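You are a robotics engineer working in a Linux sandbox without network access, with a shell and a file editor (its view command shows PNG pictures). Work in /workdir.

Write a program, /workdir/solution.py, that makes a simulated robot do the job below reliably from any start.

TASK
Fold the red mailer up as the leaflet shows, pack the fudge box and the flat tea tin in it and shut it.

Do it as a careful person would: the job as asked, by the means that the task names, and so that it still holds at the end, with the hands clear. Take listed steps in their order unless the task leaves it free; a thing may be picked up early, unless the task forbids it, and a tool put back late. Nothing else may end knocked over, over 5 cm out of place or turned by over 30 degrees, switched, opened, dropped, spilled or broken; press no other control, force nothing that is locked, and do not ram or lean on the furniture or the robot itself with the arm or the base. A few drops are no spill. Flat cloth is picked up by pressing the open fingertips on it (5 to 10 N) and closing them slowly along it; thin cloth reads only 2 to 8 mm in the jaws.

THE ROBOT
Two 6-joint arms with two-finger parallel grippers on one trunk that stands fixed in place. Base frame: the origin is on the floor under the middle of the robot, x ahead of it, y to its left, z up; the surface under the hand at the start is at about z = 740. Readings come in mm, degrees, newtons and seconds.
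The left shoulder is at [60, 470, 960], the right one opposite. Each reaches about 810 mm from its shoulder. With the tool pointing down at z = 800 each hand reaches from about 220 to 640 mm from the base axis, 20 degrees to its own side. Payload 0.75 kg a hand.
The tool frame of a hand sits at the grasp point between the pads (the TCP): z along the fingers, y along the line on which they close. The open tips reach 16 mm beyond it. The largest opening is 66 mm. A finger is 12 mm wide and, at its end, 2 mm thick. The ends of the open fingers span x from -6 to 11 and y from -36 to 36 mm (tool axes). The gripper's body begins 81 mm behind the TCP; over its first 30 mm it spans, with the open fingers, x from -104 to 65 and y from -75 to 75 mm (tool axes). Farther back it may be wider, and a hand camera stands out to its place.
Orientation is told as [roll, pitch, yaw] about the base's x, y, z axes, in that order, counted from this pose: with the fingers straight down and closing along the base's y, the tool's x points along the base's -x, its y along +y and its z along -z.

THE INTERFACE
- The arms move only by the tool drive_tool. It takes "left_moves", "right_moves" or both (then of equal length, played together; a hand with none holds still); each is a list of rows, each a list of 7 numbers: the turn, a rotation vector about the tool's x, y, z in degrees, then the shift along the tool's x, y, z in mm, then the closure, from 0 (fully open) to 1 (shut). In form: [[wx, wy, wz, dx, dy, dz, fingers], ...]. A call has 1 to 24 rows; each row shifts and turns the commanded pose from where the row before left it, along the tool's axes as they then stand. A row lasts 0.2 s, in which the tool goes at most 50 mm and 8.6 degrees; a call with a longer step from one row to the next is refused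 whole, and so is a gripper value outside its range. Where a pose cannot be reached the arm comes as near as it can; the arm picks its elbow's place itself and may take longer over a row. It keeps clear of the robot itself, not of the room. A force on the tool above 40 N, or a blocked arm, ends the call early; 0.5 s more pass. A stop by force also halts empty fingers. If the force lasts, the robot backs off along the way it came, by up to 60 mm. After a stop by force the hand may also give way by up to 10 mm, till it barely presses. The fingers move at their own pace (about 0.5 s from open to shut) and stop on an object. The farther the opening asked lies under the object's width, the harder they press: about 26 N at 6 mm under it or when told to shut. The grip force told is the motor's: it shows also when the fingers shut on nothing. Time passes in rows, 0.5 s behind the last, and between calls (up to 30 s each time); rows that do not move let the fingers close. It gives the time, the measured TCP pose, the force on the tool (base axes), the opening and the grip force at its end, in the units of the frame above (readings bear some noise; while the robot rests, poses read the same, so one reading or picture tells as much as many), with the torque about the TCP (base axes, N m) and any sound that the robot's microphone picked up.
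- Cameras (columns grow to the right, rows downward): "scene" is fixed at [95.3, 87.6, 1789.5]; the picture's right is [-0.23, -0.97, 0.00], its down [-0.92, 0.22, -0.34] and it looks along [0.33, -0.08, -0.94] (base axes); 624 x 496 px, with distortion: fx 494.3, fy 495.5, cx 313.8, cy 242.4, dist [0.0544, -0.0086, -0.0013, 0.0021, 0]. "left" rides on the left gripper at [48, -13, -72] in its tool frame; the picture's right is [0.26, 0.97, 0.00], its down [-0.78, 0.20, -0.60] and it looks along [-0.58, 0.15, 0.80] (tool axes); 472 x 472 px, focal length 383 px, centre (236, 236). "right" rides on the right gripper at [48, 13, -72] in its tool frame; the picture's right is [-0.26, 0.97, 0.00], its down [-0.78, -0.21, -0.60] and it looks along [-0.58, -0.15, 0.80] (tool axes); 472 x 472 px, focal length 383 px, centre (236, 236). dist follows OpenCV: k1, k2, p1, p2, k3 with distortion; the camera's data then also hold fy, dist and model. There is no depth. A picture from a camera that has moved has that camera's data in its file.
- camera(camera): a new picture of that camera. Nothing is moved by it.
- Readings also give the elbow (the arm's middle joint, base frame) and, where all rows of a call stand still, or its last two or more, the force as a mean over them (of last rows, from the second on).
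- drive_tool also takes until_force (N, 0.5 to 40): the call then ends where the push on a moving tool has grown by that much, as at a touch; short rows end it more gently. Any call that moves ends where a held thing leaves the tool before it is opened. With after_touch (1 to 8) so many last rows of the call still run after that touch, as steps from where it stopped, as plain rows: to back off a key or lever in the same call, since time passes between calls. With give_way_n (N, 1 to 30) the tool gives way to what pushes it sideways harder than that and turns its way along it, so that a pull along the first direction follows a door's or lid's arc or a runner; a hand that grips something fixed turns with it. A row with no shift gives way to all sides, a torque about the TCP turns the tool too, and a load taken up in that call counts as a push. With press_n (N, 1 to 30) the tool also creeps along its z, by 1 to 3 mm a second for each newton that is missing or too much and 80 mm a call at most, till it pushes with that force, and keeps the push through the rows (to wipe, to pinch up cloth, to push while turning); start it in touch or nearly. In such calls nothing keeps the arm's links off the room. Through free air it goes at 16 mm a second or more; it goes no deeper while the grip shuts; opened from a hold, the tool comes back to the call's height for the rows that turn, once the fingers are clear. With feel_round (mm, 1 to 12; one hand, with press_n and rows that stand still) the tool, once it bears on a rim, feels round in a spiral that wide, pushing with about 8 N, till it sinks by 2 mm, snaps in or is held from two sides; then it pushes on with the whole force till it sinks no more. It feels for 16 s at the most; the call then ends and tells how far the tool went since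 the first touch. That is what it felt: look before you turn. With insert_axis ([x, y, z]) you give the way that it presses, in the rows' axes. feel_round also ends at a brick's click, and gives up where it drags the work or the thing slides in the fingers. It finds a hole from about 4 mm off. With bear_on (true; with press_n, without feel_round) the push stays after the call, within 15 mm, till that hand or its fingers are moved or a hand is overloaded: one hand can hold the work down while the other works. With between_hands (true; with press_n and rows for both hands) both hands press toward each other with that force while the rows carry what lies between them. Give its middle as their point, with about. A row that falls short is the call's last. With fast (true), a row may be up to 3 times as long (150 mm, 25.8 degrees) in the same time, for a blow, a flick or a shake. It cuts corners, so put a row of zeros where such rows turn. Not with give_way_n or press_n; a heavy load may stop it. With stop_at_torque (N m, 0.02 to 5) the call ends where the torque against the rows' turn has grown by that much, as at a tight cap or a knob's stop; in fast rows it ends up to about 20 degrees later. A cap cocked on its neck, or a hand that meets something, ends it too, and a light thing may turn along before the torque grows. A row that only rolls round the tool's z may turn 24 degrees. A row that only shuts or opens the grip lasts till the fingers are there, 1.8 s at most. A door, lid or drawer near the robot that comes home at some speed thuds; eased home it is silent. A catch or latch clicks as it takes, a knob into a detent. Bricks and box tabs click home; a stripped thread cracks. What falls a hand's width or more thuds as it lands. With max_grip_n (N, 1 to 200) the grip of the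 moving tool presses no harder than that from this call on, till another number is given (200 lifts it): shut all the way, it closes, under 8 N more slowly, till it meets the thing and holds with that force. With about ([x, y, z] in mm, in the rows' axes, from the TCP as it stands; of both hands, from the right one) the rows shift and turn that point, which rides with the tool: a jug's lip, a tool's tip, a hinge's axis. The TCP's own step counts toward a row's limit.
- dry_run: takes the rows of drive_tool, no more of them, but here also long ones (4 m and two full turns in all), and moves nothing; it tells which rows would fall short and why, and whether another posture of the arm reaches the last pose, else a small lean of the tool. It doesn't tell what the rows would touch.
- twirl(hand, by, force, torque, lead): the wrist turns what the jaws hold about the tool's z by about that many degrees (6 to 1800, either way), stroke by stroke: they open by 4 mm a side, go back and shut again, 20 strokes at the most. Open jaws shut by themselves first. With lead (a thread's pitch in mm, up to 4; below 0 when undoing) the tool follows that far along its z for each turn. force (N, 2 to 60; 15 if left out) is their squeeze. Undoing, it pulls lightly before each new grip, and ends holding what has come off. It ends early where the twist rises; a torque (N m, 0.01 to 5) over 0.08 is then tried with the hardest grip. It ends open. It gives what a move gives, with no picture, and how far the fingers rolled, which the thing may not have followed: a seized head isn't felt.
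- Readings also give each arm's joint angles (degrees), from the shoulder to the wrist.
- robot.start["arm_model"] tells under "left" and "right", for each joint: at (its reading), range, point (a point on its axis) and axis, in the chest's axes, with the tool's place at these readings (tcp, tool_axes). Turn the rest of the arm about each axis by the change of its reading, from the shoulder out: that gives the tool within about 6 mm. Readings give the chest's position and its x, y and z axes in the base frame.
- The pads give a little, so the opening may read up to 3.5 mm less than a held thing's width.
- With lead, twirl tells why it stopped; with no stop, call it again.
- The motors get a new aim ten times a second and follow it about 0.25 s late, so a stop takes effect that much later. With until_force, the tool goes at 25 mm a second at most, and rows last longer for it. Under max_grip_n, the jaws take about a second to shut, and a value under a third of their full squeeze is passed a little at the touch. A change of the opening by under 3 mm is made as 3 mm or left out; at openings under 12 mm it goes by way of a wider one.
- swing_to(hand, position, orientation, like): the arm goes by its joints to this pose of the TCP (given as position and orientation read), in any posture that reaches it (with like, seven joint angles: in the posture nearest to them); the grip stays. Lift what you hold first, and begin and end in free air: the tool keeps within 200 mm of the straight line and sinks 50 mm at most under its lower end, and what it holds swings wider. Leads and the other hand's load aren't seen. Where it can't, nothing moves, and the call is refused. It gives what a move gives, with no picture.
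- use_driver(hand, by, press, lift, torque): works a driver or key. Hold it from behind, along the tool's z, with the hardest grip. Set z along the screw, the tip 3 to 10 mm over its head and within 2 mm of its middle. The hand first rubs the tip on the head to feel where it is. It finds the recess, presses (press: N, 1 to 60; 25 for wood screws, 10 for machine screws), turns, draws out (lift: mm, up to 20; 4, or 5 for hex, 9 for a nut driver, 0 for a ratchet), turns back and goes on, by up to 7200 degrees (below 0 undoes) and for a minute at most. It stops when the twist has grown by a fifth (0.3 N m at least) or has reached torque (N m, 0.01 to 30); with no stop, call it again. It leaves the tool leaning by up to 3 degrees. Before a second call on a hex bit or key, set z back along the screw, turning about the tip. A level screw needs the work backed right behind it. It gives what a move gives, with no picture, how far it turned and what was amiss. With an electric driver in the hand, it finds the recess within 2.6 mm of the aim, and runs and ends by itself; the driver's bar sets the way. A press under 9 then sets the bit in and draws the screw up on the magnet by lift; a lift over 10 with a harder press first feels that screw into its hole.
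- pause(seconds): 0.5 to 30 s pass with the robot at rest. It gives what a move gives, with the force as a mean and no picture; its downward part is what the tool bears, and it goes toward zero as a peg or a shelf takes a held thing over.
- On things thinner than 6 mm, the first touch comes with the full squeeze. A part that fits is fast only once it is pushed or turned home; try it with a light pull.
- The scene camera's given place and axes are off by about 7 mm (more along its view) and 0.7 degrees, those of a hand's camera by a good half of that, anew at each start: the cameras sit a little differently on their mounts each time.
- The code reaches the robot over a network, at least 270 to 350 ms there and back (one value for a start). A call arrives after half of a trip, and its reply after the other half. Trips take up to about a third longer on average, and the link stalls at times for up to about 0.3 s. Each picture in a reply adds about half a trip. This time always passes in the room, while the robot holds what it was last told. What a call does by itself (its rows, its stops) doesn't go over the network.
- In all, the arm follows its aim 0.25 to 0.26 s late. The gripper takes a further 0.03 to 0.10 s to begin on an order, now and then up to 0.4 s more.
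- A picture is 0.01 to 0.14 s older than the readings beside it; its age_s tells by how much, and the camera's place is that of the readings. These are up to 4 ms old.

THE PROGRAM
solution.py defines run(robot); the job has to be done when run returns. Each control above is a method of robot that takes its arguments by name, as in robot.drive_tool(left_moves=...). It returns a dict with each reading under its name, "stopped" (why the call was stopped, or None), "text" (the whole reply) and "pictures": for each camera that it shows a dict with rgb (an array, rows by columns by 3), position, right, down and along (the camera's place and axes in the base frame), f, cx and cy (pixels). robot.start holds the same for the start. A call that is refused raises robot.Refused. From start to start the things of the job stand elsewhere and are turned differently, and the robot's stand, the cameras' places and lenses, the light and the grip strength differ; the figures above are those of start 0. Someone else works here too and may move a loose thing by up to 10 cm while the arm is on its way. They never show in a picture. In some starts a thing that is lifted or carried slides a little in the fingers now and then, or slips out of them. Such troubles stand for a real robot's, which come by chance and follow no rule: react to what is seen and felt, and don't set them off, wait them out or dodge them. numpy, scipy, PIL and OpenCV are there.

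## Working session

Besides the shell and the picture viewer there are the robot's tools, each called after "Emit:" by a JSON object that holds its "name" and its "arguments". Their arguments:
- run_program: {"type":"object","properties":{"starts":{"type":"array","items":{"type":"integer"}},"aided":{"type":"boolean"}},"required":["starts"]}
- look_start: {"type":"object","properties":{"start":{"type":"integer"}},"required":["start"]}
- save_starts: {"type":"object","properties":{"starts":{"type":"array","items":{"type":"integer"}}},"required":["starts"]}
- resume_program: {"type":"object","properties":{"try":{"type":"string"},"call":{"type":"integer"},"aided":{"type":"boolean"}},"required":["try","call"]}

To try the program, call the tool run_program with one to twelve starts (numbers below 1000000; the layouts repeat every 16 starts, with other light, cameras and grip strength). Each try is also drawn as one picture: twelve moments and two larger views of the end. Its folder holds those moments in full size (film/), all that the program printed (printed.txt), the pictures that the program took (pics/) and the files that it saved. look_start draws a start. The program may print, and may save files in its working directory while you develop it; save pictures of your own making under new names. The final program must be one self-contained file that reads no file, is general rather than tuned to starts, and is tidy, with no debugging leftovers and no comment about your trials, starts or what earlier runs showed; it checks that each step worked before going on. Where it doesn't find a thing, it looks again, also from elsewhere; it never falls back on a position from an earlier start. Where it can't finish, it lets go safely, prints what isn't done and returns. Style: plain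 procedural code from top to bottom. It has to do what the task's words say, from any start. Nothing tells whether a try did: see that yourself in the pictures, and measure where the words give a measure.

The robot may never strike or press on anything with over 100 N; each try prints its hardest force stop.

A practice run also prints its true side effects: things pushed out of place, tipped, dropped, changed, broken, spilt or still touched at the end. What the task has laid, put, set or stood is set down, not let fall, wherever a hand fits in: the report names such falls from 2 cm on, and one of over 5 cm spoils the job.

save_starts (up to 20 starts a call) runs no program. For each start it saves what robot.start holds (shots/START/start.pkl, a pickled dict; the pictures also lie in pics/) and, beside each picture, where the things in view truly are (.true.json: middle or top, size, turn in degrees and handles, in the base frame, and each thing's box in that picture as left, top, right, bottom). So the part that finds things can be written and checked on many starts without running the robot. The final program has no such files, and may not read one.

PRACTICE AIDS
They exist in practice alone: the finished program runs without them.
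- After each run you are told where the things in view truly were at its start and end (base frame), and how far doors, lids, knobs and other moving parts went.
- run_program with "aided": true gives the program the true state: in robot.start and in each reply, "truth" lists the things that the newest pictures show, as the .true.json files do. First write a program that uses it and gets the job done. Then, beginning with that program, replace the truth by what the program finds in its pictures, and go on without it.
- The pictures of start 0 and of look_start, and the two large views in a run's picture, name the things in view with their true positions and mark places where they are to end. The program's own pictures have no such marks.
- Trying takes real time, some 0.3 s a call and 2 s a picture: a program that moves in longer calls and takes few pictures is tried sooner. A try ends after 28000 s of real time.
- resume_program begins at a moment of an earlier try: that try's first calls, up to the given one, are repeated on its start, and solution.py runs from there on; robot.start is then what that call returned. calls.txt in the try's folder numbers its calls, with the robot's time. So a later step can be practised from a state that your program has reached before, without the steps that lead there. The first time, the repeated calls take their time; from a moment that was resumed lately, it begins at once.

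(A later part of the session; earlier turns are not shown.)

Emit:
{"name": "run_program", "arguments": {"starts": [48,49,50,51,52,53,54,56,57,60,62,64], "aided": true}}

```text
start 48: the program ran to its end; ended at 1818 s after 659 calls; force stops 1, the hardest at 42 N; side effects: none; picture: runs/076_start48/film.png
truly, at the start (base frame, mm): red mailer middle [405.0, -6.0, 741.0], turned 131.0 degrees; fudge box middle [398.0, 407.0, 748.0], turned -116.0 degrees; red mailer inside top [402.0, -9.0, 743.0], turned 131.0 degrees; flat tea tin middle [391.0, -290.0, 748.0], turned 57.0 degrees; red mailer right front ear middle [395.0, 127.0, 741.0], turned to -0.0 degrees (shut 90.0, open 0.0); red mailer lid middle [285.0, -110.0, 741.0], turned to -0.0 degrees (shut 90.0, open 0.0); red mailer right inner wall middle [287.0, 131.0, 741.0], turned to -0.0 degrees (shut 90.0, open 0.0); red mailer left lid wing middle [348.0, -185.0, 741.0], turned to 0.0 degrees (shut 90.0, open 0.0); red mailer right wall top middle [307.0, 107.0, 741.0], turned to -0.0 degrees (shut 90.0, open 0.0); red mailer right outer wall middle [328.0, 83.0, 741.0], turned to -0.0 degrees (shut 90.0, open 0.0); red mailer back wall middle [344.0, -59.0, 741.0], turned to -0.0 degrees (shut 90.0, open 0.0); red mailer left back ear middle [416.0, -139.0, 741.0], turned to 0.0 degrees (shut 90.0, open 0.0); red mailer tuck flap middle [228.0, -159.0, 741.0], turned to -0.0 degrees (shut 90.0, open 0.0); red mailer right lid wing middle [220.0, -36.0, 741.0], turned to 0.0 degrees (shut 90.0, open 0.0); red mailer front wall middle [466.0, 46.0, 741.0], turned to 0.0 degrees (shut 90.0, open 0.0); red mailer left outer wall middle [482.0, -95.0, 741.0], turned to -0.0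 degrees (shut 90.0, open 0.0)
truly, at the end (base frame, mm): red mailer right wall top middle [377.0, -94.0, 799.0], turned to 93.1 degrees (shut 90.0, open 0.0); red mailer left wall top middle [384.0, 76.0, 799.0], turned to 93.6 degrees (shut 90.0, open 0.0); red mailer right outer wall middle [377.0, -98.0, 771.0], turned to 89.5 degrees (shut 90.0, open 0.0); red mailer left outer wall middle [384.0, 79.0, 771.0], turned to 89.5 degrees (shut 90.0, open 0.0); red mailer right lid wing middle [378.0, -86.0, 776.0], turned to 88.9 degrees (shut 90.0, open 0.0); red mailer right inner wall middle [377.0, -90.0, 771.0], turned to 86.2 degrees (shut 90.0, open 0.0); red mailer left lid wing middle [385.0, 68.0, 776.0], turned to 88.9 degrees (shut 90.0, open 0.0); red mailer left inner wall middle [384.0, 72.0, 771.0], turned to 85.7 degrees (shut 90.0, open 0.0); red mailer lid middle [381.0, -9.0, 797.0], turned to 91.3 degrees (shut 90.0, open 0.0); red mailer front wall middle [329.0, -7.0, 770.0], turned to 89.2 degrees (shut 90.0, open 0.0); red mailer tuck flap middle [332.0, -7.0, 769.0], turned to 88.2 degrees (shut 90.0, open 0.0); red mailer back wall middle [431.0, -11.0, 771.0], turned to 91.2 degrees (shut 90.0, open 0.0)
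truly, parts that move: red mailer right front ear turns from 90 (shut) to 0 (open) degrees: -0 at the start, -25.6 to 165.4 on the way, 89.4 at the end; red mailer lid turns from 90 (shut) to 0 (open) degrees: -0 at the start, -24.8 to 91.4 on the way, 91.3 at the end; red mailer right inner wall turns from 90 (shut) to 0 (open) degrees: -0 at the start, -0 to 110.4 on the way, 86.2 at the end; red mailer left lid wing turns from 90 (shut) to 0 (open) degrees: 0 at the start, -0.1 to 162 on the way, 88.9 at the end; red mailer right wall top turns from 90 (shut) to 0 (open) degrees: -0 at the start, -1.8 to 95.2 on the way, 93.1 at the end; red mailer right outer wall turns from 90 (shut) to 0 (open) degrees: -0 at the start, -0.1 to 91.1 on the way, 89.5 at the end; red mailer back wall turns from 90 (shut) to 0 (open) degrees: -0 at the start, -0.1 to 145.1 on the way, 91.2 at the end; red mailer left back ear turns from 90 (shut) to 0 (open) degrees: 0 at the start, -23.6 to 163.1 on the way, 89.4 at the end
Not yet done: rolling the left side wall in, since a move was stopped (stopped in row 2 (left hand): the force on the tool passed its limit at 42 N (the readings are from after the stop); the commanded pose is now the measured one).
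The mailer is folded, packed and shut.

start 49: the program ran to its end; ended at 1694 s after 599 calls; force stops 0; side effects: none; picture: runs/076_start49/film.png
truly, at the start (base frame, mm): red mailer middle [337.0, 51.0, 741.0], turned -102.0 degrees; fudge box middle [276.0, 298.0, 748.0], turned -10.0 degrees; red mailer inside top [341.0, 51.0, 743.0], turned -102.0 degrees; flat tea tin middle [333.0, -232.0, 748.0], turned 34.0 degrees; red mailer right wall top middle [305.0, -95.0, 741.0], turned to -0.0 degrees (shut 90.0, open 0.0); red mailer right outer wall middle [312.0, -64.0, 741.0], turned to -0.0 degrees (shut 90.0, open 0.0); red mailer right front ear middle [237.0, -37.0, 741.0], turned to -0.0 degrees (shut 90.0, open 0.0); red mailer right inner wall middle [299.0, -126.0, 741.0], turned to -0.0 degrees (shut 90.0, open 0.0); red mailer left front ear middle [282.0, 173.0, 741.0], turned to -0.0 degrees (shut 90.0, open 0.0); red mailer right back ear middle [391.0, -70.0, 741.0], turned to 0.0 degrees (shut 90.0, open 0.0); red mailer left outer wall middle [361.0, 166.0, 741.0], turned to -0.0 degrees (shut 90.0, open 0.0); red mailer left wall top middle [368.0, 198.0, 741.0], turned to -0.0 degrees (shut 90.0, open 0.0); red mailer left inner wall middle [375.0, 229.0, 741.0], turned to -0.0 degrees (shut 90.0, open 0.0); red mailer front wall middle [258.0, 68.0, 741.0], turned to 0.0 degrees (shut 90.0, open 0.0); red mailer left back ear middle [437.0, 140.0, 741.0], turned to 0.0 degrees (shut 90.0, open 0.0); red mailer back wall middle [416.0, 34.0, 741.0], turned to -0.0 degrees (shut 90.0, open 0.0)
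truly, at the end (base frame, mm): red mailer left wall top middle [354.0, 84.0, 799.0], turned to 93.5 degrees (shut 90.0, open 0.0); red mailer right wall top middle [371.0, -85.0, 799.0], turned to 93.6 degrees (shut 90.0, open 0.0); red mailer left outer wall middle [353.0, 88.0, 771.0], turned to 89.5 degrees (shut 90.0, open 0.0); red mailer right outer wall middle [371.0, -89.0, 771.0], turned to 89.5 degrees (shut 90.0, open 0.0); red mailer left lid wing middle [355.0, 77.0, 776.0], turned to 88.9 degrees (shut 90.0, open 0.0); red mailer left inner wall middle [354.0, 80.0, 771.0], turned to 85.8 degrees (shut 90.0, open 0.0); red mailer right lid wing middle [371.0, -77.0, 776.0], turned to 88.9 degrees (shut 90.0, open 0.0); red mailer right inner wall middle [370.0, -81.0, 771.0], turned to 85.7 degrees (shut 90.0, open 0.0); red mailer lid middle [363.0, 0.0, 797.0], turned to 91.5 degrees (shut 90.0, open 0.0); red mailer back wall middle [413.0, 5.0, 771.0], turned to 91.2 degrees (shut 90.0, open 0.0); red mailer front wall middle [311.0, -6.0, 770.0], turned to 89.3 degrees (shut 90.0, open 0.0); red mailer tuck flap middle [314.0, -5.0, 769.0], turned to 88.1 degrees (shut 90.0, open 0.0)
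truly, parts that move: red mailer right wall top turns from 90 (shut) to 0 (open) degrees: -0 at the start, -1 to 95.1 on the way, 93.6 at the end; red mailer right outer wall turns from 90 (shut) to 0 (open) degrees: -0 at the start, -0.1 to 90.8 on the way, 89.5 at the end; red mailer right front ear turns from 90 (shut) to 0 (open) degrees: -0 at the start, -25.9 to 165.6 on the way, 89.4 at the end; red mailer right inner wall turns from 90 (shut) to 0 (open) degrees: -0 at the start, -0 to 110.2 on the way, 85.7 at the end; red mailer left front ear turns from 90 (shut) to 0 (open) degrees: -0 at the start, -26.9 to 168.2 on the way, 89.4 at the end; red mailer right back ear turns from 90 (shut) to 0 (open) degrees: 0 at the start, -31.2 to 162.7 on the way, 89.4 at the end; red mailer left outer wall turns from 90 (shut) to 0 (open) degrees: -0 at the start, -4 to 91 on the way, 89.5 at the end; red mailer left wall top turns from 90 (shut) to 0 (open) degrees: -0 at the start, -3.4 to 98.2 on the way, 93.5 at the end
Not yet done: packing the fudge box, since a move was stopped (stopped in row 10 (left hand): the held thing left the tool; the commanded pose is now the measured one).
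The mailer is folded, packed and shut.

start 50: the program ran to its end; ended at 1902 s after 674 calls; force stops 2, the hardest at 44 N; side effects: none; picture: runs/076_start50/film.png
truly, at the start (base frame, mm): red mailer middle [398.0, -40.0, 741.0], turned -17.0 degrees; fudge box middle [325.0, 394.0, 748.0], turned 12.0 degrees; red mailer inside top [399.0, -36.0, 743.0], turned -17.0 degrees; flat tea tin middle [418.0, -250.0, 748.0], turned 36.0 degrees; red mailer left lid wing middle [350.0, 141.0, 741.0], turned to 0.0 degrees (shut 90.0, open 0.0); red mailer front wall middle [375.0, -117.0, 741.0], turned to 0.0 degrees (shut 90.0, open 0.0); red mailer left front ear middle [272.0, -85.0, 741.0], turned to -0.0 degrees (shut 90.0, open 0.0); red mailer tuck flap middle [466.0, 184.0, 741.0], turned to -0.0 degrees (shut 90.0, open 0.0); red mailer lid middle [444.0, 112.0, 741.0], turned to -0.0 degrees (shut 90.0, open 0.0); red mailer left back ear middle [318.0, 66.0, 741.0], turned to 0.0 degrees (shut 90.0, open 0.0); red mailer left outer wall middle [285.0, -6.0, 741.0], turned to -0.0 degrees (shut 90.0, open 0.0); red mailer back wall middle [421.0, 37.0, 741.0], turned to -0.0 degrees (shut 90.0, open 0.0); red mailer left wall top middle [254.0, 3.0, 741.0], turned to -0.0 degrees (shut 90.0, open 0.0); red mailer right front ear middle [478.0, -147.0, 741.0], turned to -0.0 degrees (shut 90.0, open 0.0); red mailer left inner wall middle [224.0, 12.0, 741.0], turned to -0.0 degrees (shut 90.0, open 0.0); red mailer right lid wing middle [538.0, 84.0, 741.0], turned to 0.0 degrees (shut 90.0, open 0.0)
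truly, at the end (base frame, mm): red mailer left wall top middle [380.0, 84.0, 799.0], turned to 92.7 degrees (shut 90.0, open 0.0); red mailer right wall top middle [381.0, -87.0, 799.0], turned to 93.6 degrees (shut 90.0, open 0.0); red mailer left outer wall middle [380.0, 87.0, 771.0], turned to 89.5 degrees (shut 90.0, open 0.0); red mailer right outer wall middle [381.0, -90.0, 771.0], turned to 89.5 degrees (shut 90.0, open 0.0); red mailer left lid wing middle [381.0, 76.0, 776.0], turned to 89.6 degrees (shut 90.0, open 0.0); red mailer left inner wall middle [380.0, 80.0, 771.0], turned to 86.6 degrees (shut 90.0, open 0.0); red mailer right lid wing middle [382.0, -79.0, 776.0], turned to 88.9 degrees (shut 90.0, open 0.0); red mailer right inner wall middle [381.0, -83.0, 771.0], turned to 85.6 degrees (shut 90.0, open 0.0); red mailer lid middle [381.0, -1.0, 797.0], turned to 91.3 degrees (shut 90.0, open 0.0); red mailer front wall middle [329.0, -2.0, 770.0], turned to 89.2 degrees (shut 90.0, open 0.0); red mailer tuck flap middle [332.0, -2.0, 770.0], turned to 88.3 degrees (shut 90.0, open 0.0); red mailer back wall middle [431.0, -1.0, 771.0], turned to 91.2 degrees (shut 90.0, open 0.0)
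truly, parts that move: red mailer left lid wing turns from 90 (shut) to 0 (open) degrees: 0 at the start, -1.4 to 161.4 on the way, 89.6 at the end; red mailer front wall turns from 90 (shut) to 0 (open) degrees: 0 at the start, 0 to 146.2 on the way, 89.2 at the end; red mailer left front ear turns from 90 (shut) to 0 (open) degrees: -0 at the start, -27.2 to 166.3 on the way, 89.4 at the end; red mailer tuck flap turns from 90 (shut) to 0 (open) degrees: -0 at the start, -0 to 128.3 on the way, 88.3 at the end; red mailer lid turns from 90 (shut) to 0 (open) degrees: -0 at the start, -27.2 to 91.4 on the way, 91.3 at the end; red mailer left back ear turns from 90 (shut) to 0 (open) degrees: 0 at the start, -24.2 to 162.3 on the way, 89.4 at the end; red mailer left outer wall turns from 90 (shut) to 0 (open) degrees: -0 at the start, -4.3 to 91.3 on the way, 89.5 at the end; red mailer back wall turns from 90 (shut) to 0 (open) degrees: -0 at the start, -0 to 145.3 on the way, 91.2 at the end
Not yet done: rolling the right side wall in, since a move was stopped (stopped in row 3 (right hand): the force on the tool passed its limit at 44 N (the readings are from after the stop); the commanded pose is now the measured one).
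Not yet done: rolling the left side wall in, since a move was stopped (stopped in row 3 (left hand): the force on the tool passed its limit at 42 N (the readings are from after the stop); the commanded pose is now the measured one).
The mailer is folded, packed and shut.

start 51: the program ran to its end; ended at 1841 s after 653 calls; force stops 0; side effects: none; picture: runs/076_start51/film.png
truly, at the start (base frame, mm): red mailer middle [381.0, 89.0, 741.0], turned -154.0 degrees; fudge box middle [421.0, 300.0, 748.0], turned -4.0 degrees; red mailer inside top [383.0, 85.0, 743.0], turned -154.0 degrees; flat tea tin middle [393.0, -224.0, 748.0], turned 11.0 degrees; red mailer left front ear middle [442.0, 207.0, 741.0], turned to -0.0 degrees (shut 90.0, open 0.0); red mailer right back ear middle [320.0, -30.0, 741.0], turned to 0.0 degrees (shut 90.0, open 0.0); red mailer front wall middle [345.0, 161.0, 741.0], turned to 0.0 degrees (shut 90.0, open 0.0); red mailer right wall top middle [247.0, 22.0, 741.0], turned to -0.0 degrees (shut 90.0, open 0.0); red mailer right inner wall middle [218.0, 8.0, 741.0], turned to -0.0 degrees (shut 90.0, open 0.0); red mailer right lid wing middle [364.0, -98.0, 741.0], turned to 0.0 degrees (shut 90.0, open 0.0); red mailer right outer wall middle [276.0, 37.0, 741.0], turned to -0.0 degrees (shut 90.0, open 0.0); red mailer left outer wall middle [486.0, 141.0, 741.0], turned to -0.0 degrees (shut 90.0, open 0.0); red mailer left wall top middle [515.0, 155.0, 741.0], turned to -0.0 degrees (shut 90.0, open 0.0); red mailer left inner wall middle [544.0, 169.0, 741.0], turned to -0.0 degrees (shut 90.0, open 0.0); red mailer back wall middle [417.0, 16.0, 741.0], turned to -0.0 degrees (shut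 90.0, open 0.0); red mailer lid middle [452.0, -54.0, 741.0], turned to -0.0 degrees (shut 90.0, open 0.0)
truly, at the end (base frame, mm): red mailer left wall top middle [375.0, 92.0, 799.0], turned to 92.8 degrees (shut 90.0, open 0.0); red mailer right wall top middle [377.0, -78.0, 799.0], turned to 93.3 degrees (shut 90.0, open 0.0); red mailer left outer wall middle [375.0, 95.0, 771.0], turned to 89.5 degrees (shut 90.0, open 0.0); red mailer left lid wing middle [376.0, 84.0, 776.0], turned to 88.9 degrees (shut 90.0, open 0.0); red mailer left inner wall middle [375.0, 88.0, 771.0], turned to 86.5 degrees (shut 90.0, open 0.0); red mailer right outer wall middle [378.0, -82.0, 771.0], turned to 89.5 degrees (shut 90.0, open 0.0); red mailer right lid wing middle [378.0, -71.0, 776.0], turned to 88.9 degrees (shut 90.0, open 0.0); red mailer right inner wall middle [377.0, -75.0, 771.0], turned to 85.9 degrees (shut 90.0, open 0.0); red mailer lid middle [377.0, 7.0, 797.0], turned to 91.3 degrees (shut 90.0, open 0.0); red mailer front wall middle [324.0, 6.0, 770.0], turned to 89.2 degrees (shut 90.0, open 0.0); red mailer tuck flap middle [327.0, 6.0, 769.0], turned to 88.2 degrees (shut 90.0, open 0.0); red mailer back wall middle [427.0, 8.0, 771.0], turned to 91.3 degrees (shut 90.0, open 0.0)
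truly, parts that move: red mailer left front ear turns from 90 (shut) to 0 (open) degrees: -0 at the start, -26 to 166.5 on the way, 89.4 at the end; red mailer right back ear turns from 90 (shut) to 0 (open) degrees: 0 at the start, -30.9 to 161.6 on the way, 89.4 at the end; red mailer front wall turns from 90 (shut) to 0 (open) degrees: 0 at the start, 0 to 146 on the way, 89.2 at the end; red mailer right wall top turns from 90 (shut) to 0 (open) degrees: -0 at the start, -1.5 to 95.1 on the way, 93.3 at the end; red mailer right inner wall turns from 90 (shut) to 0 (open) degrees: -0 at the start, -0.1 to 110.3 on the way, 85.9 at the end; red mailer right lid wing turns from 90 (shut) to 0 (open) degrees: 0 at the start, -1.4 to 159.9 on the way, 88.9 at the end; red mailer right outer wall turns from 90 (shut) to 0 (open) degrees: -0 at the start, -0.3 to 91 on the way, 89.5 at the end; red mailer left outer wall turns from 90 (shut) to 0 (open) degrees: -0 at the start, -2.8 to 91 on the way, 89.5 at the end
Not yet done: packing the fudge box, since the fudge box is no longer where it was.
The mailer is folded, packed and shut.

start 52: the program ran to its end; ended at 1728 s after 605 calls; force stops 1, the hardest at 40 N; side effects: none; picture: runs/076_start52/film.png
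truly, at the start (base frame, mm): red mailer middle [342.0, 28.0, 741.0], turned -88.0 degrees; fudge box middle [315.0, 317.0, 748.0], turned 43.0 degrees; red mailer inside top [346.0, 28.0, 743.0], turned -88.0 degrees; flat tea tin middle [387.0, -285.0, 748.0], turned -154.0 degrees; red mailer left inner wall middle [336.0, 209.0, 741.0], turned to -0.0 degrees (shut 90.0, open 0.0); red mailer left wall top middle [337.0, 177.0, 741.0], turned to -0.0 degrees (shut 90.0, open 0.0); red mailer left back ear middle [417.0, 138.0, 741.0], turned to 0.0 degrees (shut 90.0, open 0.0); red mailer left outer wall middle [338.0, 145.0, 741.0], turned to -0.0 degrees (shut 90.0, open 0.0); red mailer left lid wing middle [498.0, 131.0, 741.0], turned to 0.0 degrees (shut 90.0, open 0.0); red mailer left front ear middle [259.0, 132.0, 741.0], turned to -0.0 degrees (shut 90.0, open 0.0); red mailer right front ear middle [267.0, -82.0, 741.0], turned to -0.0 degrees (shut 90.0, open 0.0); red mailer back wall middle [423.0, 31.0, 741.0], turned to -0.0 degrees (shut 90.0, open 0.0); red mailer right wall top middle [347.0, -122.0, 741.0], turned to -0.0 degrees (shut 90.0, open 0.0); red mailer right inner wall middle [349.0, -153.0, 741.0], turned to -0.0 degrees (shut 90.0, open 0.0); red mailer right outer wall middle [346.0, -90.0, 741.0], turned to -0.0 degrees (shut 90.0, open 0.0); red mailer lid middle [501.0, 33.0, 741.0], turned to -0.0 degrees (shut 90.0, open 0.0)
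truly, at the end (base frame, mm): red mailer left wall top middle [383.0, 91.0, 799.0], turned to 93.3 degrees (shut 90.0, open 0.0); red mailer right wall top middle [384.0, -79.0, 799.0], turned to 92.6 degrees (shut 90.0, open 0.0); red mailer left outer wall middle [383.0, 95.0, 771.0], turned to 89.5 degrees (shut 90.0, open 0.0); red mailer left lid wing middle [384.0, 83.0, 776.0], turned to 88.9 degrees (shut 90.0, open 0.0); red mailer left inner wall middle [383.0, 87.0, 771.0], turned to 86.0 degrees (shut 90.0, open 0.0); red mailer right outer wall middle [384.0, -82.0, 771.0], turned to 89.5 degrees (shut 90.0, open 0.0); red mailer right lid wing middle [385.0, -71.0, 776.0], turned to 88.9 degrees (shut 90.0, open 0.0); red mailer right inner wall middle [384.0, -75.0, 771.0], turned to 86.7 degrees (shut 90.0, open 0.0); red mailer lid middle [384.0, 6.0, 797.0], turned to 91.3 degrees (shut 90.0, open 0.0); red mailer front wall middle [332.0, 6.0, 770.0], turned to 89.2 degrees (shut 90.0, open 0.0); red mailer tuck flap middle [335.0, 6.0, 769.0], turned to 88.3 degrees (shut 90.0, open 0.0); red mailer back wall middle [434.0, 7.0, 771.0], turned to 91.3 degrees (shut 90.0, open 0.0)
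truly, parts that move: red mailer left inner wall turns from 90 (shut) to 0 (open) degrees: -0 at the start, -4 to 108.5 on the way, 86 at the end; red mailer left wall top turns from 90 (shut) to 0 (open) degrees: -0 at the start, -0.4 to 99.2 on the way, 93.3 at the end; red mailer left back ear turns from 90 (shut) to 0 (open) degrees: 0 at the start, -24.3 to 157.7 on the way, 89.4 at the end; red mailer left outer wall turns from 90 (shut) to 0 (open) degrees: -0 at the start, -4.4 to 91.2 on the way, 89.5 at the end; red mailer left lid wing turns from 90 (shut) to 0 (open) degrees: 0 at the start, -1 to 161.2 on the way, 88.9 at the end; red mailer left front ear turns from 90 (shut) to 0 (open) degrees: -0 at the start, -26.4 to 167.6 on the way, 89.4 at the end; red mailer right front ear turns from 90 (shut) to 0 (open) degrees: -0 at the start, -26.3 to 166.1 on the way, 89.4 at the end; red mailer back wall turns from 90 (shut) to 0 (open) degrees: -0 at the start, -0 to 145.3 on the way, 91.3 at the end
Not yet done: rolling the left side wall in, since a move was stopped (stopped in row 3 (left hand): the force on the tool passed its limit at 40 N (the readings are from after the stop); the commanded pose is now the measured one).
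The mailer is folded, packed and shut.

start 53: the program ran to its end; ended at 1753 s after 605 calls; force stops 0; side effects: none; picture: runs/076_start53/film.png
truly, at the start (base frame, mm): red mailer middle [357.0, 88.0, 741.0], turned -74.0 degrees; fudge box middle [500.0, 327.0, 748.0], turned 103.0 degrees; red mailer inside top [361.0, 89.0, 743.0], turned -74.0 degrees; flat tea tin middle [343.0, -228.0, 748.0], turned -18.0 degrees; red mailer right front ear middle [310.0, -37.0, 741.0], turned to -0.0 degrees (shut 90.0, open 0.0); red mailer right wall top middle [397.0, -57.0, 741.0], turned to -0.0 degrees (shut 90.0, open 0.0); red mailer right outer wall middle [389.0, -26.0, 741.0], turned to -0.0 degrees (shut 90.0, open 0.0); red mailer right inner wall middle [406.0, -87.0, 741.0], turned to -0.0 degrees (shut 90.0, open 0.0); red mailer right back ear middle [462.0, 6.0, 741.0], turned to 0.0 degrees (shut 90.0, open 0.0); red mailer front wall middle [280.0, 66.0, 741.0], turned to 0.0 degrees (shut 90.0, open 0.0); red mailer left lid wing middle [484.0, 225.0, 741.0], turned to 0.0 degrees (shut 90.0, open 0.0); red mailer left back ear middle [404.0, 212.0, 741.0], turned to 0.0 degrees (shut 90.0, open 0.0); red mailer back wall middle [435.0, 109.0, 741.0], turned to -0.0 degrees (shut 90.0, open 0.0); red mailer left inner wall middle [308.0, 262.0, 741.0], turned to -0.0 degrees (shut 90.0, open 0.0); red mailer left wall top middle [317.0, 232.0, 741.0], turned to -0.0 degrees (shut 90.0, open 0.0); red mailer right lid wing middle [537.0, 36.0, 741.0], turned to 0.0 degrees (shut 90.0, open 0.0)
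truly, at the end (base frame, mm): red mailer right wall top middle [381.0, -89.0, 799.0], turned to 93.4 degrees (shut 90.0, open 0.0); red mailer left wall top middle [389.0, 82.0, 799.0], turned to 92.9 degrees (shut 90.0, open 0.0); red mailer right outer wall middle [381.0, -92.0, 771.0], turned to 89.5 degrees (shut 90.0, open 0.0); red mailer right lid wing middle [382.0, -81.0, 776.0], turned to 88.9 degrees (shut 90.0, open 0.0); red mailer left outer wall middle [389.0, 85.0, 771.0], turned to 89.5 degrees (shut 90.0, open 0.0); red mailer right inner wall middle [381.0, -85.0, 771.0], turned to 85.9 degrees (shut 90.0, open 0.0); red mailer left lid wing middle [389.0, 74.0, 776.0], turned to 88.9 degrees (shut 90.0, open 0.0); red mailer left inner wall middle [389.0, 78.0, 771.0], turned to 86.4 degrees (shut 90.0, open 0.0); red mailer lid middle [385.0, -4.0, 797.0], turned to 91.3 degrees (shut 90.0, open 0.0); red mailer back wall middle [436.0, -6.0, 771.0], turned to 91.2 degrees (shut 90.0, open 0.0); red mailer front wall middle [333.0, -1.0, 770.0], turned to 89.2 degrees (shut 90.0, open 0.0); red mailer tuck flap middle [336.0, -1.0, 770.0], turned to 88.2 degrees (shut 90.0, open 0.0)
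truly, parts that move: red mailer right front ear turns from 90 (shut) to 0 (open) degrees: -0 at the start, -25.3 to 165.5 on the way, 89.4 at the end; red mailer right wall top turns from 90 (shut) to 0 (open) degrees: -0 at the start, -0 to 95.3 on the way, 93.4 at the end; red mailer right outer wall turns from 90 (shut) to 0 (open) degrees: -0 at the start, -0.1 to 90.9 on the way, 89.5 at the end; red mailer right inner wall turns from 90 (shut) to 0 (open) degrees: -0 at the start, -0 to 111 on the way, 85.9 at the end; red mailer right back ear turns from 90 (shut) to 0 (open) degrees: 0 at the start, -30.1 to 164.3 on the way, 89.4 at the end; red mailer front wall turns from 90 (shut) to 0 (open) degrees: 0 at the start, 0 to 145.8 on the way, 89.2 at the end; red mailer left lid wing turns from 90 (shut) to 0 (open) degrees: 0 at the start, -0.3 to 165.9 on the way, 88.9 at the end; red mailer left back ear turns from 90 (shut) to 0 (open) degrees: 0 at the start, -22.9 to 161.9 on the way, 89.4 at the end
Not yet done: clearing room round the mailer, since the flat tea tin is no longer where it was.
The mailer is folded, packed and shut.

start 54: the program ran to its end; ended at 1562 s after 545 calls; force stops 0; side effects: none; picture: runs/076_start54/film.png
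truly, at the start (base frame, mm): red mailer middle [243.0, 26.0, 741.0], turned -56.0 degrees; fudge box middle [299.0, 352.0, 748.0], turned -93.0 degrees; red mailer inside top [247.0, 28.0, 743.0], turned -56.0 degrees; flat tea tin middle [224.0, -394.0, 748.0], turned 105.0 degrees; red mailer left lid wing middle [322.0, 196.0, 741.0], turned to 0.0 degrees (shut 90.0, open 0.0); red mailer left back ear middle [250.0, 159.0, 741.0], turned to 0.0 degrees (shut 90.0, open 0.0); red mailer right wall top middle [326.0, -99.0, 741.0], turned to -0.0 degrees (shut 90.0, open 0.0); red mailer lid middle [376.0, 114.0, 741.0], turned to -0.0 degrees (shut 90.0, open 0.0); red mailer right inner wall middle [343.0, -125.0, 741.0], turned to -0.0 degrees (shut 90.0, open 0.0); red mailer right outer wall middle [308.0, -72.0, 741.0], turned to -0.0 degrees (shut 90.0, open 0.0); red mailer back wall middle [310.0, 70.0, 741.0], turned to -0.0 degrees (shut 90.0, open 0.0); red mailer right back ear middle [368.0, -20.0, 741.0], turned to 0.0 degrees (shut 90.0, open 0.0); red mailer tuck flap middle [439.0, 156.0, 741.0], turned to -0.0 degrees (shut 90.0, open 0.0); red mailer right front ear middle [237.0, -107.0, 741.0], turned to -0.0 degrees (shut 90.0, open 0.0); red mailer left outer wall middle [178.0, 124.0, 741.0], turned to -0.0 degrees (shut 90.0, open 0.0); red mailer left wall top middle [160.0, 151.0, 741.0], turned to -0.0 degrees (shut 90.0, open 0.0)
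truly, at the end (base frame, mm): red mailer left wall top middle [386.0, 83.0, 799.0], turned to 93.1 degrees (shut 90.0, open 0.0); red mailer right wall top middle [383.0, -88.0, 799.0], turned to 93.3 degrees (shut 90.0, open 0.0); red mailer left outer wall middle [386.0, 86.0, 771.0], turned to 89.5 degrees (shut 90.0, open 0.0); red mailer left lid wing middle [387.0, 75.0, 776.0], turned to 88.9 degrees (shut 90.0, open 0.0); red mailer right outer wall middle [383.0, -91.0, 771.0], turned to 89.5 degrees (shut 90.0, open 0.0); red mailer left inner wall middle [386.0, 79.0, 771.0], turned to 86.2 degrees (shut 90.0, open 0.0); red mailer right lid wing middle [384.0, -80.0, 776.0], turned to 88.9 degrees (shut 90.0, open 0.0); red mailer right inner wall middle [383.0, -84.0, 771.0], turned to 86.0 degrees (shut 90.0, open 0.0); red mailer lid middle [385.0, -3.0, 797.0], turned to 91.3 degrees (shut 90.0, open 0.0); red mailer front wall middle [333.0, -2.0, 770.0], turned to 89.2 degrees (shut 90.0, open 0.0); red mailer tuck flap middle [336.0, -2.0, 769.0], turned to 88.2 degrees (shut 90.0, open 0.0); red mailer back wall middle [435.0, -3.0, 771.0], turned to 91.2 degrees (shut 90.0, open 0.0); mailer leaflet middle [712.0, 103.0, 873.0], turned -87.0 degrees
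truly, parts that move: red mailer left lid wing turns from 90 (shut) to 0 (open) degrees: 0 at the start, -0.7 to 162.6 on the way, 88.9 at the end; red mailer left back ear turns from 90 (shut) to 0 (open) degrees: 0 at the start, -23.2 to 163.4 on the way, 89.4 at the end; red mailer right wall top turns from 90 (shut) to 0 (open) degrees: -0 at the start, -1.9 to 95.2 on the way, 93.3 at the end; red mailer lid turns from 90 (shut) to 0 (open) degrees: -0 at the start, -21.1 to 91.4 on the way, 91.3 at the end; red mailer right inner wall turns from 90 (shut) to 0 (open) degrees: -0 at the start, -0 to 109.4 on the way, 86 at the end; red mailer right outer wall turns from 90 (shut) to 0 (open) degrees: -0 at the start, -0.1 to 90.8 on the way, 89.5 at the end; red mailer back wall turns from 90 (shut) to 0 (open) degrees: -0 at the start, -0 to 144.9 on the way, 91.2 at the end; red mailer right back ear turns from 90 (shut) to 0 (open) degrees: 0 at the start, -31.8 to 159.6 on the way, 89.4 at the end
The mailer is folded, packed and shut.

start 56: the program ran to its end; ended at 527 s after 193 calls; force stops 1, the hardest at 40 N; side effects: none; picture: runs/076_start56/film.png
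truly, at the start (base frame, mm): red mailer middle [331.0, 123.0, 741.0], turned -105.0 degrees; fudge box middle [254.0, 383.0, 748.0], turned 62.0 degrees; red mailer inside top [335.0, 122.0, 743.0], turned -105.0 degrees; flat tea tin middle [335.0, -294.0, 748.0], turned 162.0 degrees; red mailer left inner wall middle [377.0, 298.0, 741.0], turned to -0.0 degrees (shut 90.0, open 0.0); red mailer left wall top middle [369.0, 268.0, 741.0], turned to -0.0 degrees (shut 90.0, open 0.0); red mailer right wall top middle [293.0, -22.0, 741.0], turned to -0.0 degrees (shut 90.0, open 0.0); red mailer right outer wall middle [301.0, 9.0, 741.0], turned to -0.0 degrees (shut 90.0, open 0.0); red mailer right inner wall middle [285.0, -53.0, 741.0], turned to -0.0 degrees (shut 90.0, open 0.0); red mailer left outer wall middle [361.0, 236.0, 741.0], turned to -0.0 degrees (shut 90.0, open 0.0); red mailer right front ear middle [227.0, 39.0, 741.0], turned to -0.0 degrees (shut 90.0, open 0.0); red mailer right back ear middle [380.0, -1.0, 741.0], turned to 0.0 degrees (shut 90.0, open 0.0); red mailer left back ear middle [435.0, 206.0, 741.0], turned to 0.0 degrees (shut 90.0, open 0.0); red mailer left front ear middle [282.0, 247.0, 741.0], turned to -0.0 degrees (shut 90.0, open 0.0); red mailer front wall middle [253.0, 143.0, 741.0], turned to 0.0 degrees (shut 90.0, open 0.0); red mailer right lid wing middle [461.0, -13.0, 741.0], turned to 0.0 degrees (shut 90.0, open 0.0)
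truly, at the end (base frame, mm): red mailer middle [338.0, 20.0, 765.0], turned -85.0 degrees; fudge box middle [254.0, 383.0, 748.0], turned 62.0 degrees; red mailer inside top [342.0, 21.0, 765.0], turned -85.0 degrees; flat tea tin middle [332.0, -382.0, 748.0], turned 147.0 degrees; red mailer left inner wall middle [321.0, 201.0, 766.0], turned to 0.4 degrees (shut 90.0, open 0.0); red mailer left front ear middle [288.0, 123.0, 815.0], turned to -12.1 degrees (shut 90.0, open 0.0); red mailer right inner wall middle [355.0, -160.0, 765.0], turned to -0.0 degrees (shut 90.0, open 0.0); red mailer left wall top middle [324.0, 169.0, 766.0], turned to 0.4 degrees (shut 90.0, open 0.0); red mailer right front ear middle [312.0, -90.0, 814.0], turned to -1.7 degrees (shut 90.0, open 0.0); red mailer right wall top middle [352.0, -129.0, 765.0], turned to 0.6 degrees (shut 90.0, open 0.0); red mailer left outer wall middle [327.0, 137.0, 765.0], turned to 0.8 degrees (shut 90.0, open 0.0); red mailer right outer wall middle [349.0, -97.0, 765.0], turned to -0.1 degrees (shut 90.0, open 0.0); red mailer left back ear middle [401.0, 134.0, 742.0], turned to 0.2 degrees (shut 90.0, open 0.0); red mailer left lid wing middle [482.0, 132.0, 742.0], turned to 0.0 degrees (shut 90.0, open 0.0); red mailer right back ear middle [420.0, -74.0, 758.0], turned to 44.0 degrees (shut 90.0, open 0.0); red mailer front wall middle [303.0, 17.0, 814.0], turned to 86.7 degrees (shut 90.0, open 0.0)
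truly, parts that move: red mailer left inner wall turns from 90 (shut) to 0 (open) degrees: -0 at the start, -0 to 0.6 on the way, 0.4 at the end; red mailer left wall top turns from 90 (shut) to 0 (open) degrees: -0 at the start, -0.3 to 1 on the way, 0.4 at the end; red mailer right wall top turns from 90 (shut) to 0 (open) degrees: -0 at the start, -0 to 0.7 on the way, 0.6 at the end; red mailer right outer wall turns from 90 (shut) to 0 (open) degrees: -0 at the start, -0.1 to 0.8 on the way, -0.1 at the end; red mailer right inner wall turns from 90 (shut) to 0 (open) degrees: -0 at the start, -0 to -0 on the way, -0 at the end; red mailer left outer wall turns from 90 (shut) to 0 (open) degrees: -0 at the start, -1.1 to 0.8 on the way, 0.8 at the end; red mailer right front ear turns from 90 (shut) to 0 (open) degrees: -0 at the start, -26.2 to 93.4 on the way, -1.7 at the end; red mailer right back ear turns from 90 (shut) to 0 (open) degrees: 0 at the start, 0 to 90.5 on the way, 44 at the end
Not yet done: standing the back wall up, since a move was stopped (stopped in row 4 (left hand): the force on the tool passed its limit at 40 N (the readings are from after the stop); the commanded pose is now the measured one).
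Not yet done: standing the back wall up, since the mailer does not look as it should.
Not yet done: standing the back wall up, since the mailer does not look as it should.
Not yet done: standing the back wall up, since the mailer does not look as it should.
Not yet done: standing the back wall up, since the mailer does not look as it should.
Giving up: standing the back wall up has not worked. Not done: standing the back wall up; folding the right ears in; folding the left ears in; clearing room round the mailer; rolling the right side wall in; rolling the left side wall in; packing the fudge box; packing the flat tea tin; folding the lid's right flaps; folding the lid's left flaps; shutting the lid.

start 57: the program ran to its end; ended at 1596 s after 565 calls; force stops 0; side effects: none; picture: runs/076_start57/film.png
truly, at the start (base frame, mm): red mailer middle [385.0, -30.0, 741.0], turned -52.0 degrees; fudge box middle [361.0, 351.0, 748.0], turned 135.0 degrees; red mailer inside top [388.0, -28.0, 743.0], turned -52.0 degrees; flat tea tin middle [344.0, -423.0, 748.0], turned -158.0 degrees; red mailer left wall top middle [294.0, 88.0, 741.0], turned to -0.0 degrees (shut 90.0, open 0.0); red mailer left inner wall middle [275.0, 113.0, 741.0], turned to -0.0 degrees (shut 90.0, open 0.0); red mailer left back ear middle [382.0, 103.0, 741.0], turned to 0.0 degrees (shut 90.0, open 0.0); red mailer left outer wall middle [314.0, 63.0, 741.0], turned to -0.0 degrees (shut 90.0, open 0.0); red mailer right front ear middle [388.0, -164.0, 741.0], turned to -0.0 degrees (shut 90.0, open 0.0); red mailer left lid wing middle [452.0, 145.0, 741.0], turned to 0.0 degrees (shut 90.0, open 0.0); red mailer left front ear middle [257.0, 7.0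, 741.0], turned to -0.0 degrees (shut 90.0, open 0.0); red mailer right outer wall middle [457.0, -124.0, 741.0], turned to -0.0 degrees (shut 90.0, open 0.0); red mailer right wall top middle [477.0, -149.0, 741.0], turned to -0.0 degrees (shut 90.0, open 0.0); red mailer back wall middle [449.0, 19.0, 741.0], turned to -0.0 degrees (shut 90.0, open 0.0); red mailer right inner wall middle [496.0, -174.0, 741.0], turned to -0.0 degrees (shut 90.0, open 0.0); red mailer front wall middle [322.0, -79.0, 741.0], turned to 0.0 degrees (shut 90.0, open 0.0)
truly, at the end (base frame, mm): red mailer left wall top middle [382.0, 89.0, 799.0], turned to 93.4 degrees (shut 90.0, open 0.0); red mailer right wall top middle [384.0, -82.0, 799.0], turned to 93.1 degrees (shut 90.0, open 0.0); red mailer left outer wall middle [382.0, 92.0, 771.0], turned to 89.5 degrees (shut 90.0, open 0.0); red mailer left lid wing middle [383.0, 81.0, 776.0], turned to 88.9 degrees (shut 90.0, open 0.0); red mailer left inner wall middle [382.0, 85.0, 771.0], turned to 85.9 degrees (shut 90.0, open 0.0); red mailer right outer wall middle [384.0, -85.0, 771.0], turned to 89.5 degrees (shut 90.0, open 0.0); red mailer right lid wing middle [385.0, -74.0, 776.0], turned to 89.1 degrees (shut 90.0, open 0.0); red mailer right inner wall middle [384.0, -78.0, 771.0], turned to 86.2 degrees (shut 90.0, open 0.0); red mailer lid middle [383.0, 3.0, 797.0], turned to 91.3 degrees (shut 90.0, open 0.0); red mailer front wall middle [331.0, 3.0, 770.0], turned to 89.2 degrees (shut 90.0, open 0.0); red mailer tuck flap middle [334.0, 3.0, 770.0], turned to 88.3 degrees (shut 90.0, open 0.0); red mailer back wall middle [434.0, 4.0, 771.0], turned to 91.3 degrees (shut 90.0, open 0.0)
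truly, parts that move: red mailer left wall top turns from 90 (shut) to 0 (open) degrees: -0 at the start, -4 to 98.6 on the way, 93.4 at the end; red mailer left inner wall turns from 90 (shut) to 0 (open) degrees: -0 at the start, -0 to 109.3 on the way, 85.9 at the end; red mailer left back ear turns from 90 (shut) to 0 (open) degrees: 0 at the start, -23.8 to 161.1 on the way, 89.4 at the end; red mailer left outer wall turns from 90 (shut) to 0 (open) degrees: -0 at the start, -4 to 90.8 on the way, 89.5 at the end; red mailer right front ear turns from 90 (shut) to 0 (open) degrees: -0 at the start, -26.2 to 165.9 on the way, 89.4 at the end; red mailer left lid wing turns from 90 (shut) to 0 (open) degrees: 0 at the start, -0.8 to 160.8 on the way, 88.9 at the end; red mailer left front ear turns from 90 (shut) to 0 (open) degrees: -0 at the start, -26.6 to 167.7 on the way, 89.4 at the end; red mailer right outer wall turns from 90 (shut) to 0 (open) degrees: -0 at the start, -0 to 90.7 on the way, 89.5 at the end
The mailer is folded, packed and shut.

start 60: the program ran to its end; ended at 1563 s after 567 calls; force stops 0; side effects: none; picture: runs/076_start60/film.png
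truly, at the start (base frame, mm): red mailer middle [372.0, -49.0, 741.0], turned -102.0 degrees; fudge box middle [351.0, 414.0, 748.0], turned 106.0 degrees; red mailer inside top [376.0, -50.0, 743.0], turned -102.0 degrees; flat tea tin middle [360.0, -397.0, 748.0], turned 118.0 degrees; red mailer left front ear middle [318.0, 72.0, 741.0], turned to -0.0 degrees (shut 90.0, open 0.0); red mailer left inner wall middle [411.0, 128.0, 741.0], turned to -0.0 degrees (shut 90.0, open 0.0); red mailer left wall top middle [404.0, 97.0, 741.0], turned to -0.0 degrees (shut 90.0, open 0.0); red mailer left outer wall middle [397.0, 66.0, 741.0], turned to -0.0 degrees (shut 90.0, open 0.0); red mailer right outer wall middle [348.0, -164.0, 741.0], turned to -0.0 degrees (shut 90.0, open 0.0); red mailer right wall top middle [341.0, -196.0, 741.0], turned to -0.0 degrees (shut 90.0, open 0.0); red mailer right front ear middle [272.0, -138.0, 741.0], turned to -0.0 degrees (shut 90.0, open 0.0); red mailer right inner wall middle [334.0, -226.0, 741.0], turned to -0.0 degrees (shut 90.0, open 0.0); red mailer right back ear middle [427.0, -171.0, 741.0], turned to 0.0 degrees (shut 90.0, open 0.0); red mailer front wall middle [294.0, -32.0, 741.0], turned to 0.0 degrees (shut 90.0, open 0.0); red mailer left back ear middle [472.0, 39.0, 741.0], turned to 0.0 degrees (shut 90.0, open 0.0); red mailer back wall middle [451.0, -66.0, 741.0], turned to -0.0 degrees (shut 90.0, open 0.0)
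truly, at the end (base frame, mm): red mailer left wall top middle [385.0, 91.0, 799.0], turned to 93.7 degrees (shut 90.0, open 0.0); red mailer right wall top middle [394.0, -80.0, 799.0], turned to 93.0 degrees (shut 90.0, open 0.0); red mailer left outer wall middle [385.0, 94.0, 771.0], turned to 89.5 degrees (shut 90.0, open 0.0); red mailer left lid wing middle [387.0, 83.0, 776.0], turned to 88.9 degrees (shut 90.0, open 0.0); red mailer right outer wall middle [394.0, -83.0, 771.0], turned to 89.5 degrees (shut 90.0, open 0.0); red mailer left inner wall middle [386.0, 87.0, 771.0], turned to 85.6 degrees (shut 90.0, open 0.0); red mailer right lid wing middle [394.0, -72.0, 776.0], turned to 89.0 degrees (shut 90.0, open 0.0); red mailer right inner wall middle [394.0, -76.0, 771.0], turned to 86.3 degrees (shut 90.0, open 0.0); red mailer lid middle [390.0, 6.0, 797.0], turned to 91.4 degrees (shut 90.0, open 0.0); red mailer front wall middle [338.0, 3.0, 770.0], turned to 89.3 degrees (shut 90.0, open 0.0); red mailer tuck flap middle [341.0, 3.0, 769.0], turned to 88.1 degrees (shut 90.0, open 0.0); red mailer back wall middle [440.0, 8.0, 771.0], turned to 91.1 degrees (shut 90.0, open 0.0)
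truly, parts that move: red mailer left front ear turns from 90 (shut) to 0 (open) degrees: -0 at the start, -25.5 to 166.1 on the way, 89.4 at the end; red mailer left inner wall turns from 90 (shut) to 0 (open) degrees: -0 at the start, -0 to 109.5 on the way, 85.6 at the end; red mailer left wall top turns from 90 (shut) to 0 (open) degrees: -0 at the start, -1.7 to 98.4 on the way, 93.7 at the end; red mailer left outer wall turns from 90 (shut) to 0 (open) degrees: -0 at the start, -2.7 to 90.9 on the way, 89.5 at the end; red mailer right outer wall turns from 90 (shut) to 0 (open) degrees: -0 at the start, -0.1 to 91.1 on the way, 89.5 at the end; red mailer right wall top turns from 90 (shut) to 0 (open) degrees: -0 at the start, -0 to 95.2 on the way, 93 at the end; red mailer right front ear turns from 90 (shut) to 0 (open) degrees: -0 at the start, -25 to 166 on the way, 89.4 at the end; red mailer right inner wall turns from 90 (shut) to 0 (open) degrees: -0 at the start, -0 to 109.6 on the way, 86.3 at the end
The mailer is folded, packed and shut.

start 62: the program ran to its end; ended at 1566 s after 555 calls; force stops 0; side effects: none; picture: runs/076_start62/film.png
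truly, at the start (base frame, mm): red mailer middle [375.0, 67.0, 741.0], turned -101.0 degrees; fudge box middle [428.0, 331.0, 748.0], turned 9.0 degrees; red mailer inside top [379.0, 67.0, 743.0], turned -101.0 degrees; flat tea tin middle [418.0, -258.0, 748.0], turned -52.0 degrees; red mailer right wall top middle [347.0, -80.0, 741.0], turned to -0.0 degrees (shut 90.0, open 0.0); red mailer right inner wall middle [341.0, -111.0, 741.0], turned to -0.0 degrees (shut 90.0, open 0.0); red mailer right outer wall middle [353.0, -48.0, 741.0], turned to -0.0 degrees (shut 90.0, open 0.0); red mailer right front ear middle [277.0, -24.0, 741.0], turned to -0.0 degrees (shut 90.0, open 0.0); red mailer right back ear middle [433.0, -53.0, 741.0], turned to 0.0 degrees (shut 90.0, open 0.0); red mailer left wall top middle [403.0, 215.0, 741.0], turned to -0.0 degrees (shut 90.0, open 0.0); red mailer left outer wall middle [397.0, 183.0, 741.0], turned to -0.0 degrees (shut 90.0, open 0.0); red mailer left inner wall middle [408.0, 246.0, 741.0], turned to -0.0 degrees (shut 90.0, open 0.0); red mailer left front ear middle [317.0, 188.0, 741.0], turned to -0.0 degrees (shut 90.0, open 0.0); red mailer left back ear middle [472.0, 158.0, 741.0], turned to 0.0 degrees (shut 90.0, open 0.0); red mailer right lid wing middle [514.0, -59.0, 741.0], turned to 0.0 degrees (shut 90.0, open 0.0); red mailer front wall middle [296.0, 82.0, 741.0], turned to 0.0 degrees (shut 90.0, open 0.0)
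truly, at the end (base frame, mm): red mailer right wall top middle [388.0, -85.0, 799.0], turned to 93.5 degrees (shut 90.0, open 0.0); red mailer left wall top middle [382.0, 86.0, 799.0], turned to 92.6 degrees (shut 90.0, open 0.0); red mailer right outer wall middle [388.0, -88.0, 771.0], turned to 89.5 degrees (shut 90.0, open 0.0); red mailer left outer wall middle [382.0, 89.0, 771.0], turned to 89.5 degrees (shut 90.0, open 0.0); red mailer right lid wing middle [388.0, -77.0, 776.0], turned to 88.9 degrees (shut 90.0, open 0.0); red mailer left lid wing middle [383.0, 78.0, 776.0], turned to 88.9 degrees (shut 90.0, open 0.0); red mailer right inner wall middle [388.0, -81.0, 771.0], turned to 85.8 degrees (shut 90.0, open 0.0); red mailer left inner wall middle [382.0, 82.0, 771.0], turned to 86.7 degrees (shut 90.0, open 0.0); red mailer lid middle [385.0, 1.0, 797.0], turned to 91.3 degrees (shut 90.0, open 0.0); red mailer front wall middle [333.0, -1.0, 770.0], turned to 89.2 degrees (shut 90.0, open 0.0); red mailer tuck flap middle [336.0, -1.0, 770.0], turned to 88.2 degrees (shut 90.0, open 0.0); red mailer back wall middle [436.0, 2.0, 771.0], turned to 91.2 degrees (shut 90.0, open 0.0)
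truly, parts that move: red mailer right wall top turns from 90 (shut) to 0 (open) degrees: -0 at the start, -3.6 to 95.2 on the way, 93.5 at the end; red mailer right inner wall turns from 90 (shut) to 0 (open) degrees: -0 at the start, -0 to 109.3 on the way, 85.8 at the end; red mailer right outer wall turns from 90 (shut) to 0 (open) degrees: -0 at the start, -0.1 to 91 on the way, 89.5 at the end; red mailer right front ear turns from 90 (shut) to 0 (open) degrees: -0 at the start, -26.3 to 166.8 on the way, 89.4 at the end; red mailer right back ear turns from 90 (shut) to 0 (open) degrees: 0 at the start, -31.8 to 161.6 on the way, 89.4 at the end; red mailer left wall top turns from 90 (shut) to 0 (open) degrees: -0 at the start, -3.7 to 98.4 on the way, 92.6 at the end; red mailer left outer wall turns from 90 (shut) to 0 (open) degrees: -0 at the start, -3.7 to 90.8 on the way, 89.5 at the end; red mailer left inner wall turns from 90 (shut) to 0 (open) degrees: -0 at the start, -0 to 110 on the way, 86.7 at the end
The mailer is folded, packed and shut.

start 64: the program ran to its end; ended at 1849 s after 666 calls; force stops 0; side effects: none; picture: runs/076_start64/film.png
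truly, at the start (base frame, mm): red mailer middle [405.0, -6.0, 741.0], turned 131.0 degrees; fudge box middle [398.0, 407.0, 748.0], turned -116.0 degrees; red mailer inside top [402.0, -9.0, 743.0], turned 131.0 degrees; flat tea tin middle [391.0, -290.0, 748.0], turned 57.0 degrees; red mailer left lid wing middle [348.0, -185.0, 741.0], turned to 0.0 degrees (shut 90.0, open 0.0); red mailer left back ear middle [416.0, -139.0, 741.0], turned to 0.0 degrees (shut 90.0, open 0.0); red mailer lid middle [285.0, -110.0, 741.0], turned to -0.0 degrees (shut 90.0, open 0.0); red mailer back wall middle [344.0, -59.0, 741.0], turned to -0.0 degrees (shut 90.0, open 0.0); red mailer left outer wall middle [482.0, -95.0, 741.0], turned to -0.0 degrees (shut 90.0, open 0.0); red mailer left wall top middle [503.0, -119.0, 741.0], turned to -0.0 degrees (shut 90.0, open 0.0); red mailer tuck flap middle [228.0, -159.0, 741.0], turned to -0.0 degrees (shut 90.0, open 0.0); red mailer left inner wall middle [524.0, -143.0, 741.0], turned to -0.0 degrees (shut 90.0, open 0.0); red mailer right wall top middle [307.0, 107.0, 741.0], turned to -0.0 degrees (shut 90.0, open 0.0); red mailer right inner wall middle [287.0, 131.0, 741.0], turned to -0.0 degrees (shut 90.0, open 0.0); red mailer right outer wall middle [328.0, 83.0, 741.0], turned to -0.0 degrees (shut 90.0, open 0.0); red mailer right front ear middle [395.0, 127.0, 741.0], turned to -0.0 degrees (shut 90.0, open 0.0)
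truly, at the end (base frame, mm): red mailer left wall top middle [384.0, 79.0, 799.0], turned to 93.2 degrees (shut 90.0, open 0.0); red mailer right wall top middle [381.0, -91.0, 799.0], turned to 93.4 degrees (shut 90.0, open 0.0); red mailer left outer wall middle [384.0, 82.0, 771.0], turned to 89.5 degrees (shut 90.0, open 0.0); red mailer right outer wall middle [380.0, -95.0, 771.0], turned to 89.5 degrees (shut 90.0, open 0.0); red mailer left lid wing middle [384.0, 71.0, 776.0], turned to 88.9 degrees (shut 90.0, open 0.0); red mailer left inner wall middle [384.0, 75.0, 771.0], turned to 86.1 degrees (shut 90.0, open 0.0); red mailer right lid wing middle [382.0, -84.0, 776.0], turned to 88.9 degrees (shut 90.0, open 0.0); red mailer right inner wall middle [381.0, -88.0, 771.0], turned to 85.9 degrees (shut 90.0, open 0.0); red mailer lid middle [382.0, -6.0, 797.0], turned to 91.3 degrees (shut 90.0, open 0.0); red mailer front wall middle [330.0, -5.0, 770.0], turned to 89.2 degrees (shut 90.0, open 0.0); red mailer tuck flap middle [333.0, -5.0, 769.0], turned to 88.2 degrees (shut 90.0, open 0.0); red mailer back wall middle [433.0, -7.0, 771.0], turned to 91.2 degrees (shut 90.0, open 0.0)
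truly, parts that move: red mailer left lid wing turns from 90 (shut) to 0 (open) degrees: 0 at the start, -1 to 163.3 on the way, 88.9 at the end; red mailer left back ear turns from 90 (shut) to 0 (open) degrees: 0 at the start, -24.1 to 163 on the way, 89.4 at the end; red mailer lid turns from 90 (shut) to 0 (open) degrees: -0 at the start, -21.8 to 91.4 on the way, 91.3 at the end; red mailer back wall turns from 90 (shut) to 0 (open) degrees: -0 at the start, -0.1 to 145.3 on the way, 91.2 at the end; red mailer left outer wall turns from 90 (shut) to 0 (open) degrees: -0 at the start, -3.6 to 91.1 on the way, 89.5 at the end; red mailer left wall top turns from 90 (shut) to 0 (open) degrees: -0 at the start, -3.6 to 98.8 on the way, 93.2 at the end; red mailer tuck flap turns from 90 (shut) to 0 (open) degrees: -0 at the start, -0 to 126.2 on the way, 88.2 at the end; red mailer left inner wall turns from 90 (shut) to 0 (open) degrees: -0 at the start, -0 to 110.4 on the way, 86.1 at the end
Not yet done: packing the fudge box, since a move was stopped (stopped in row 8 (left hand): the held thing left the tool; the commanded pose is now the measured one).
The mailer is folded, packed and shut.
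```

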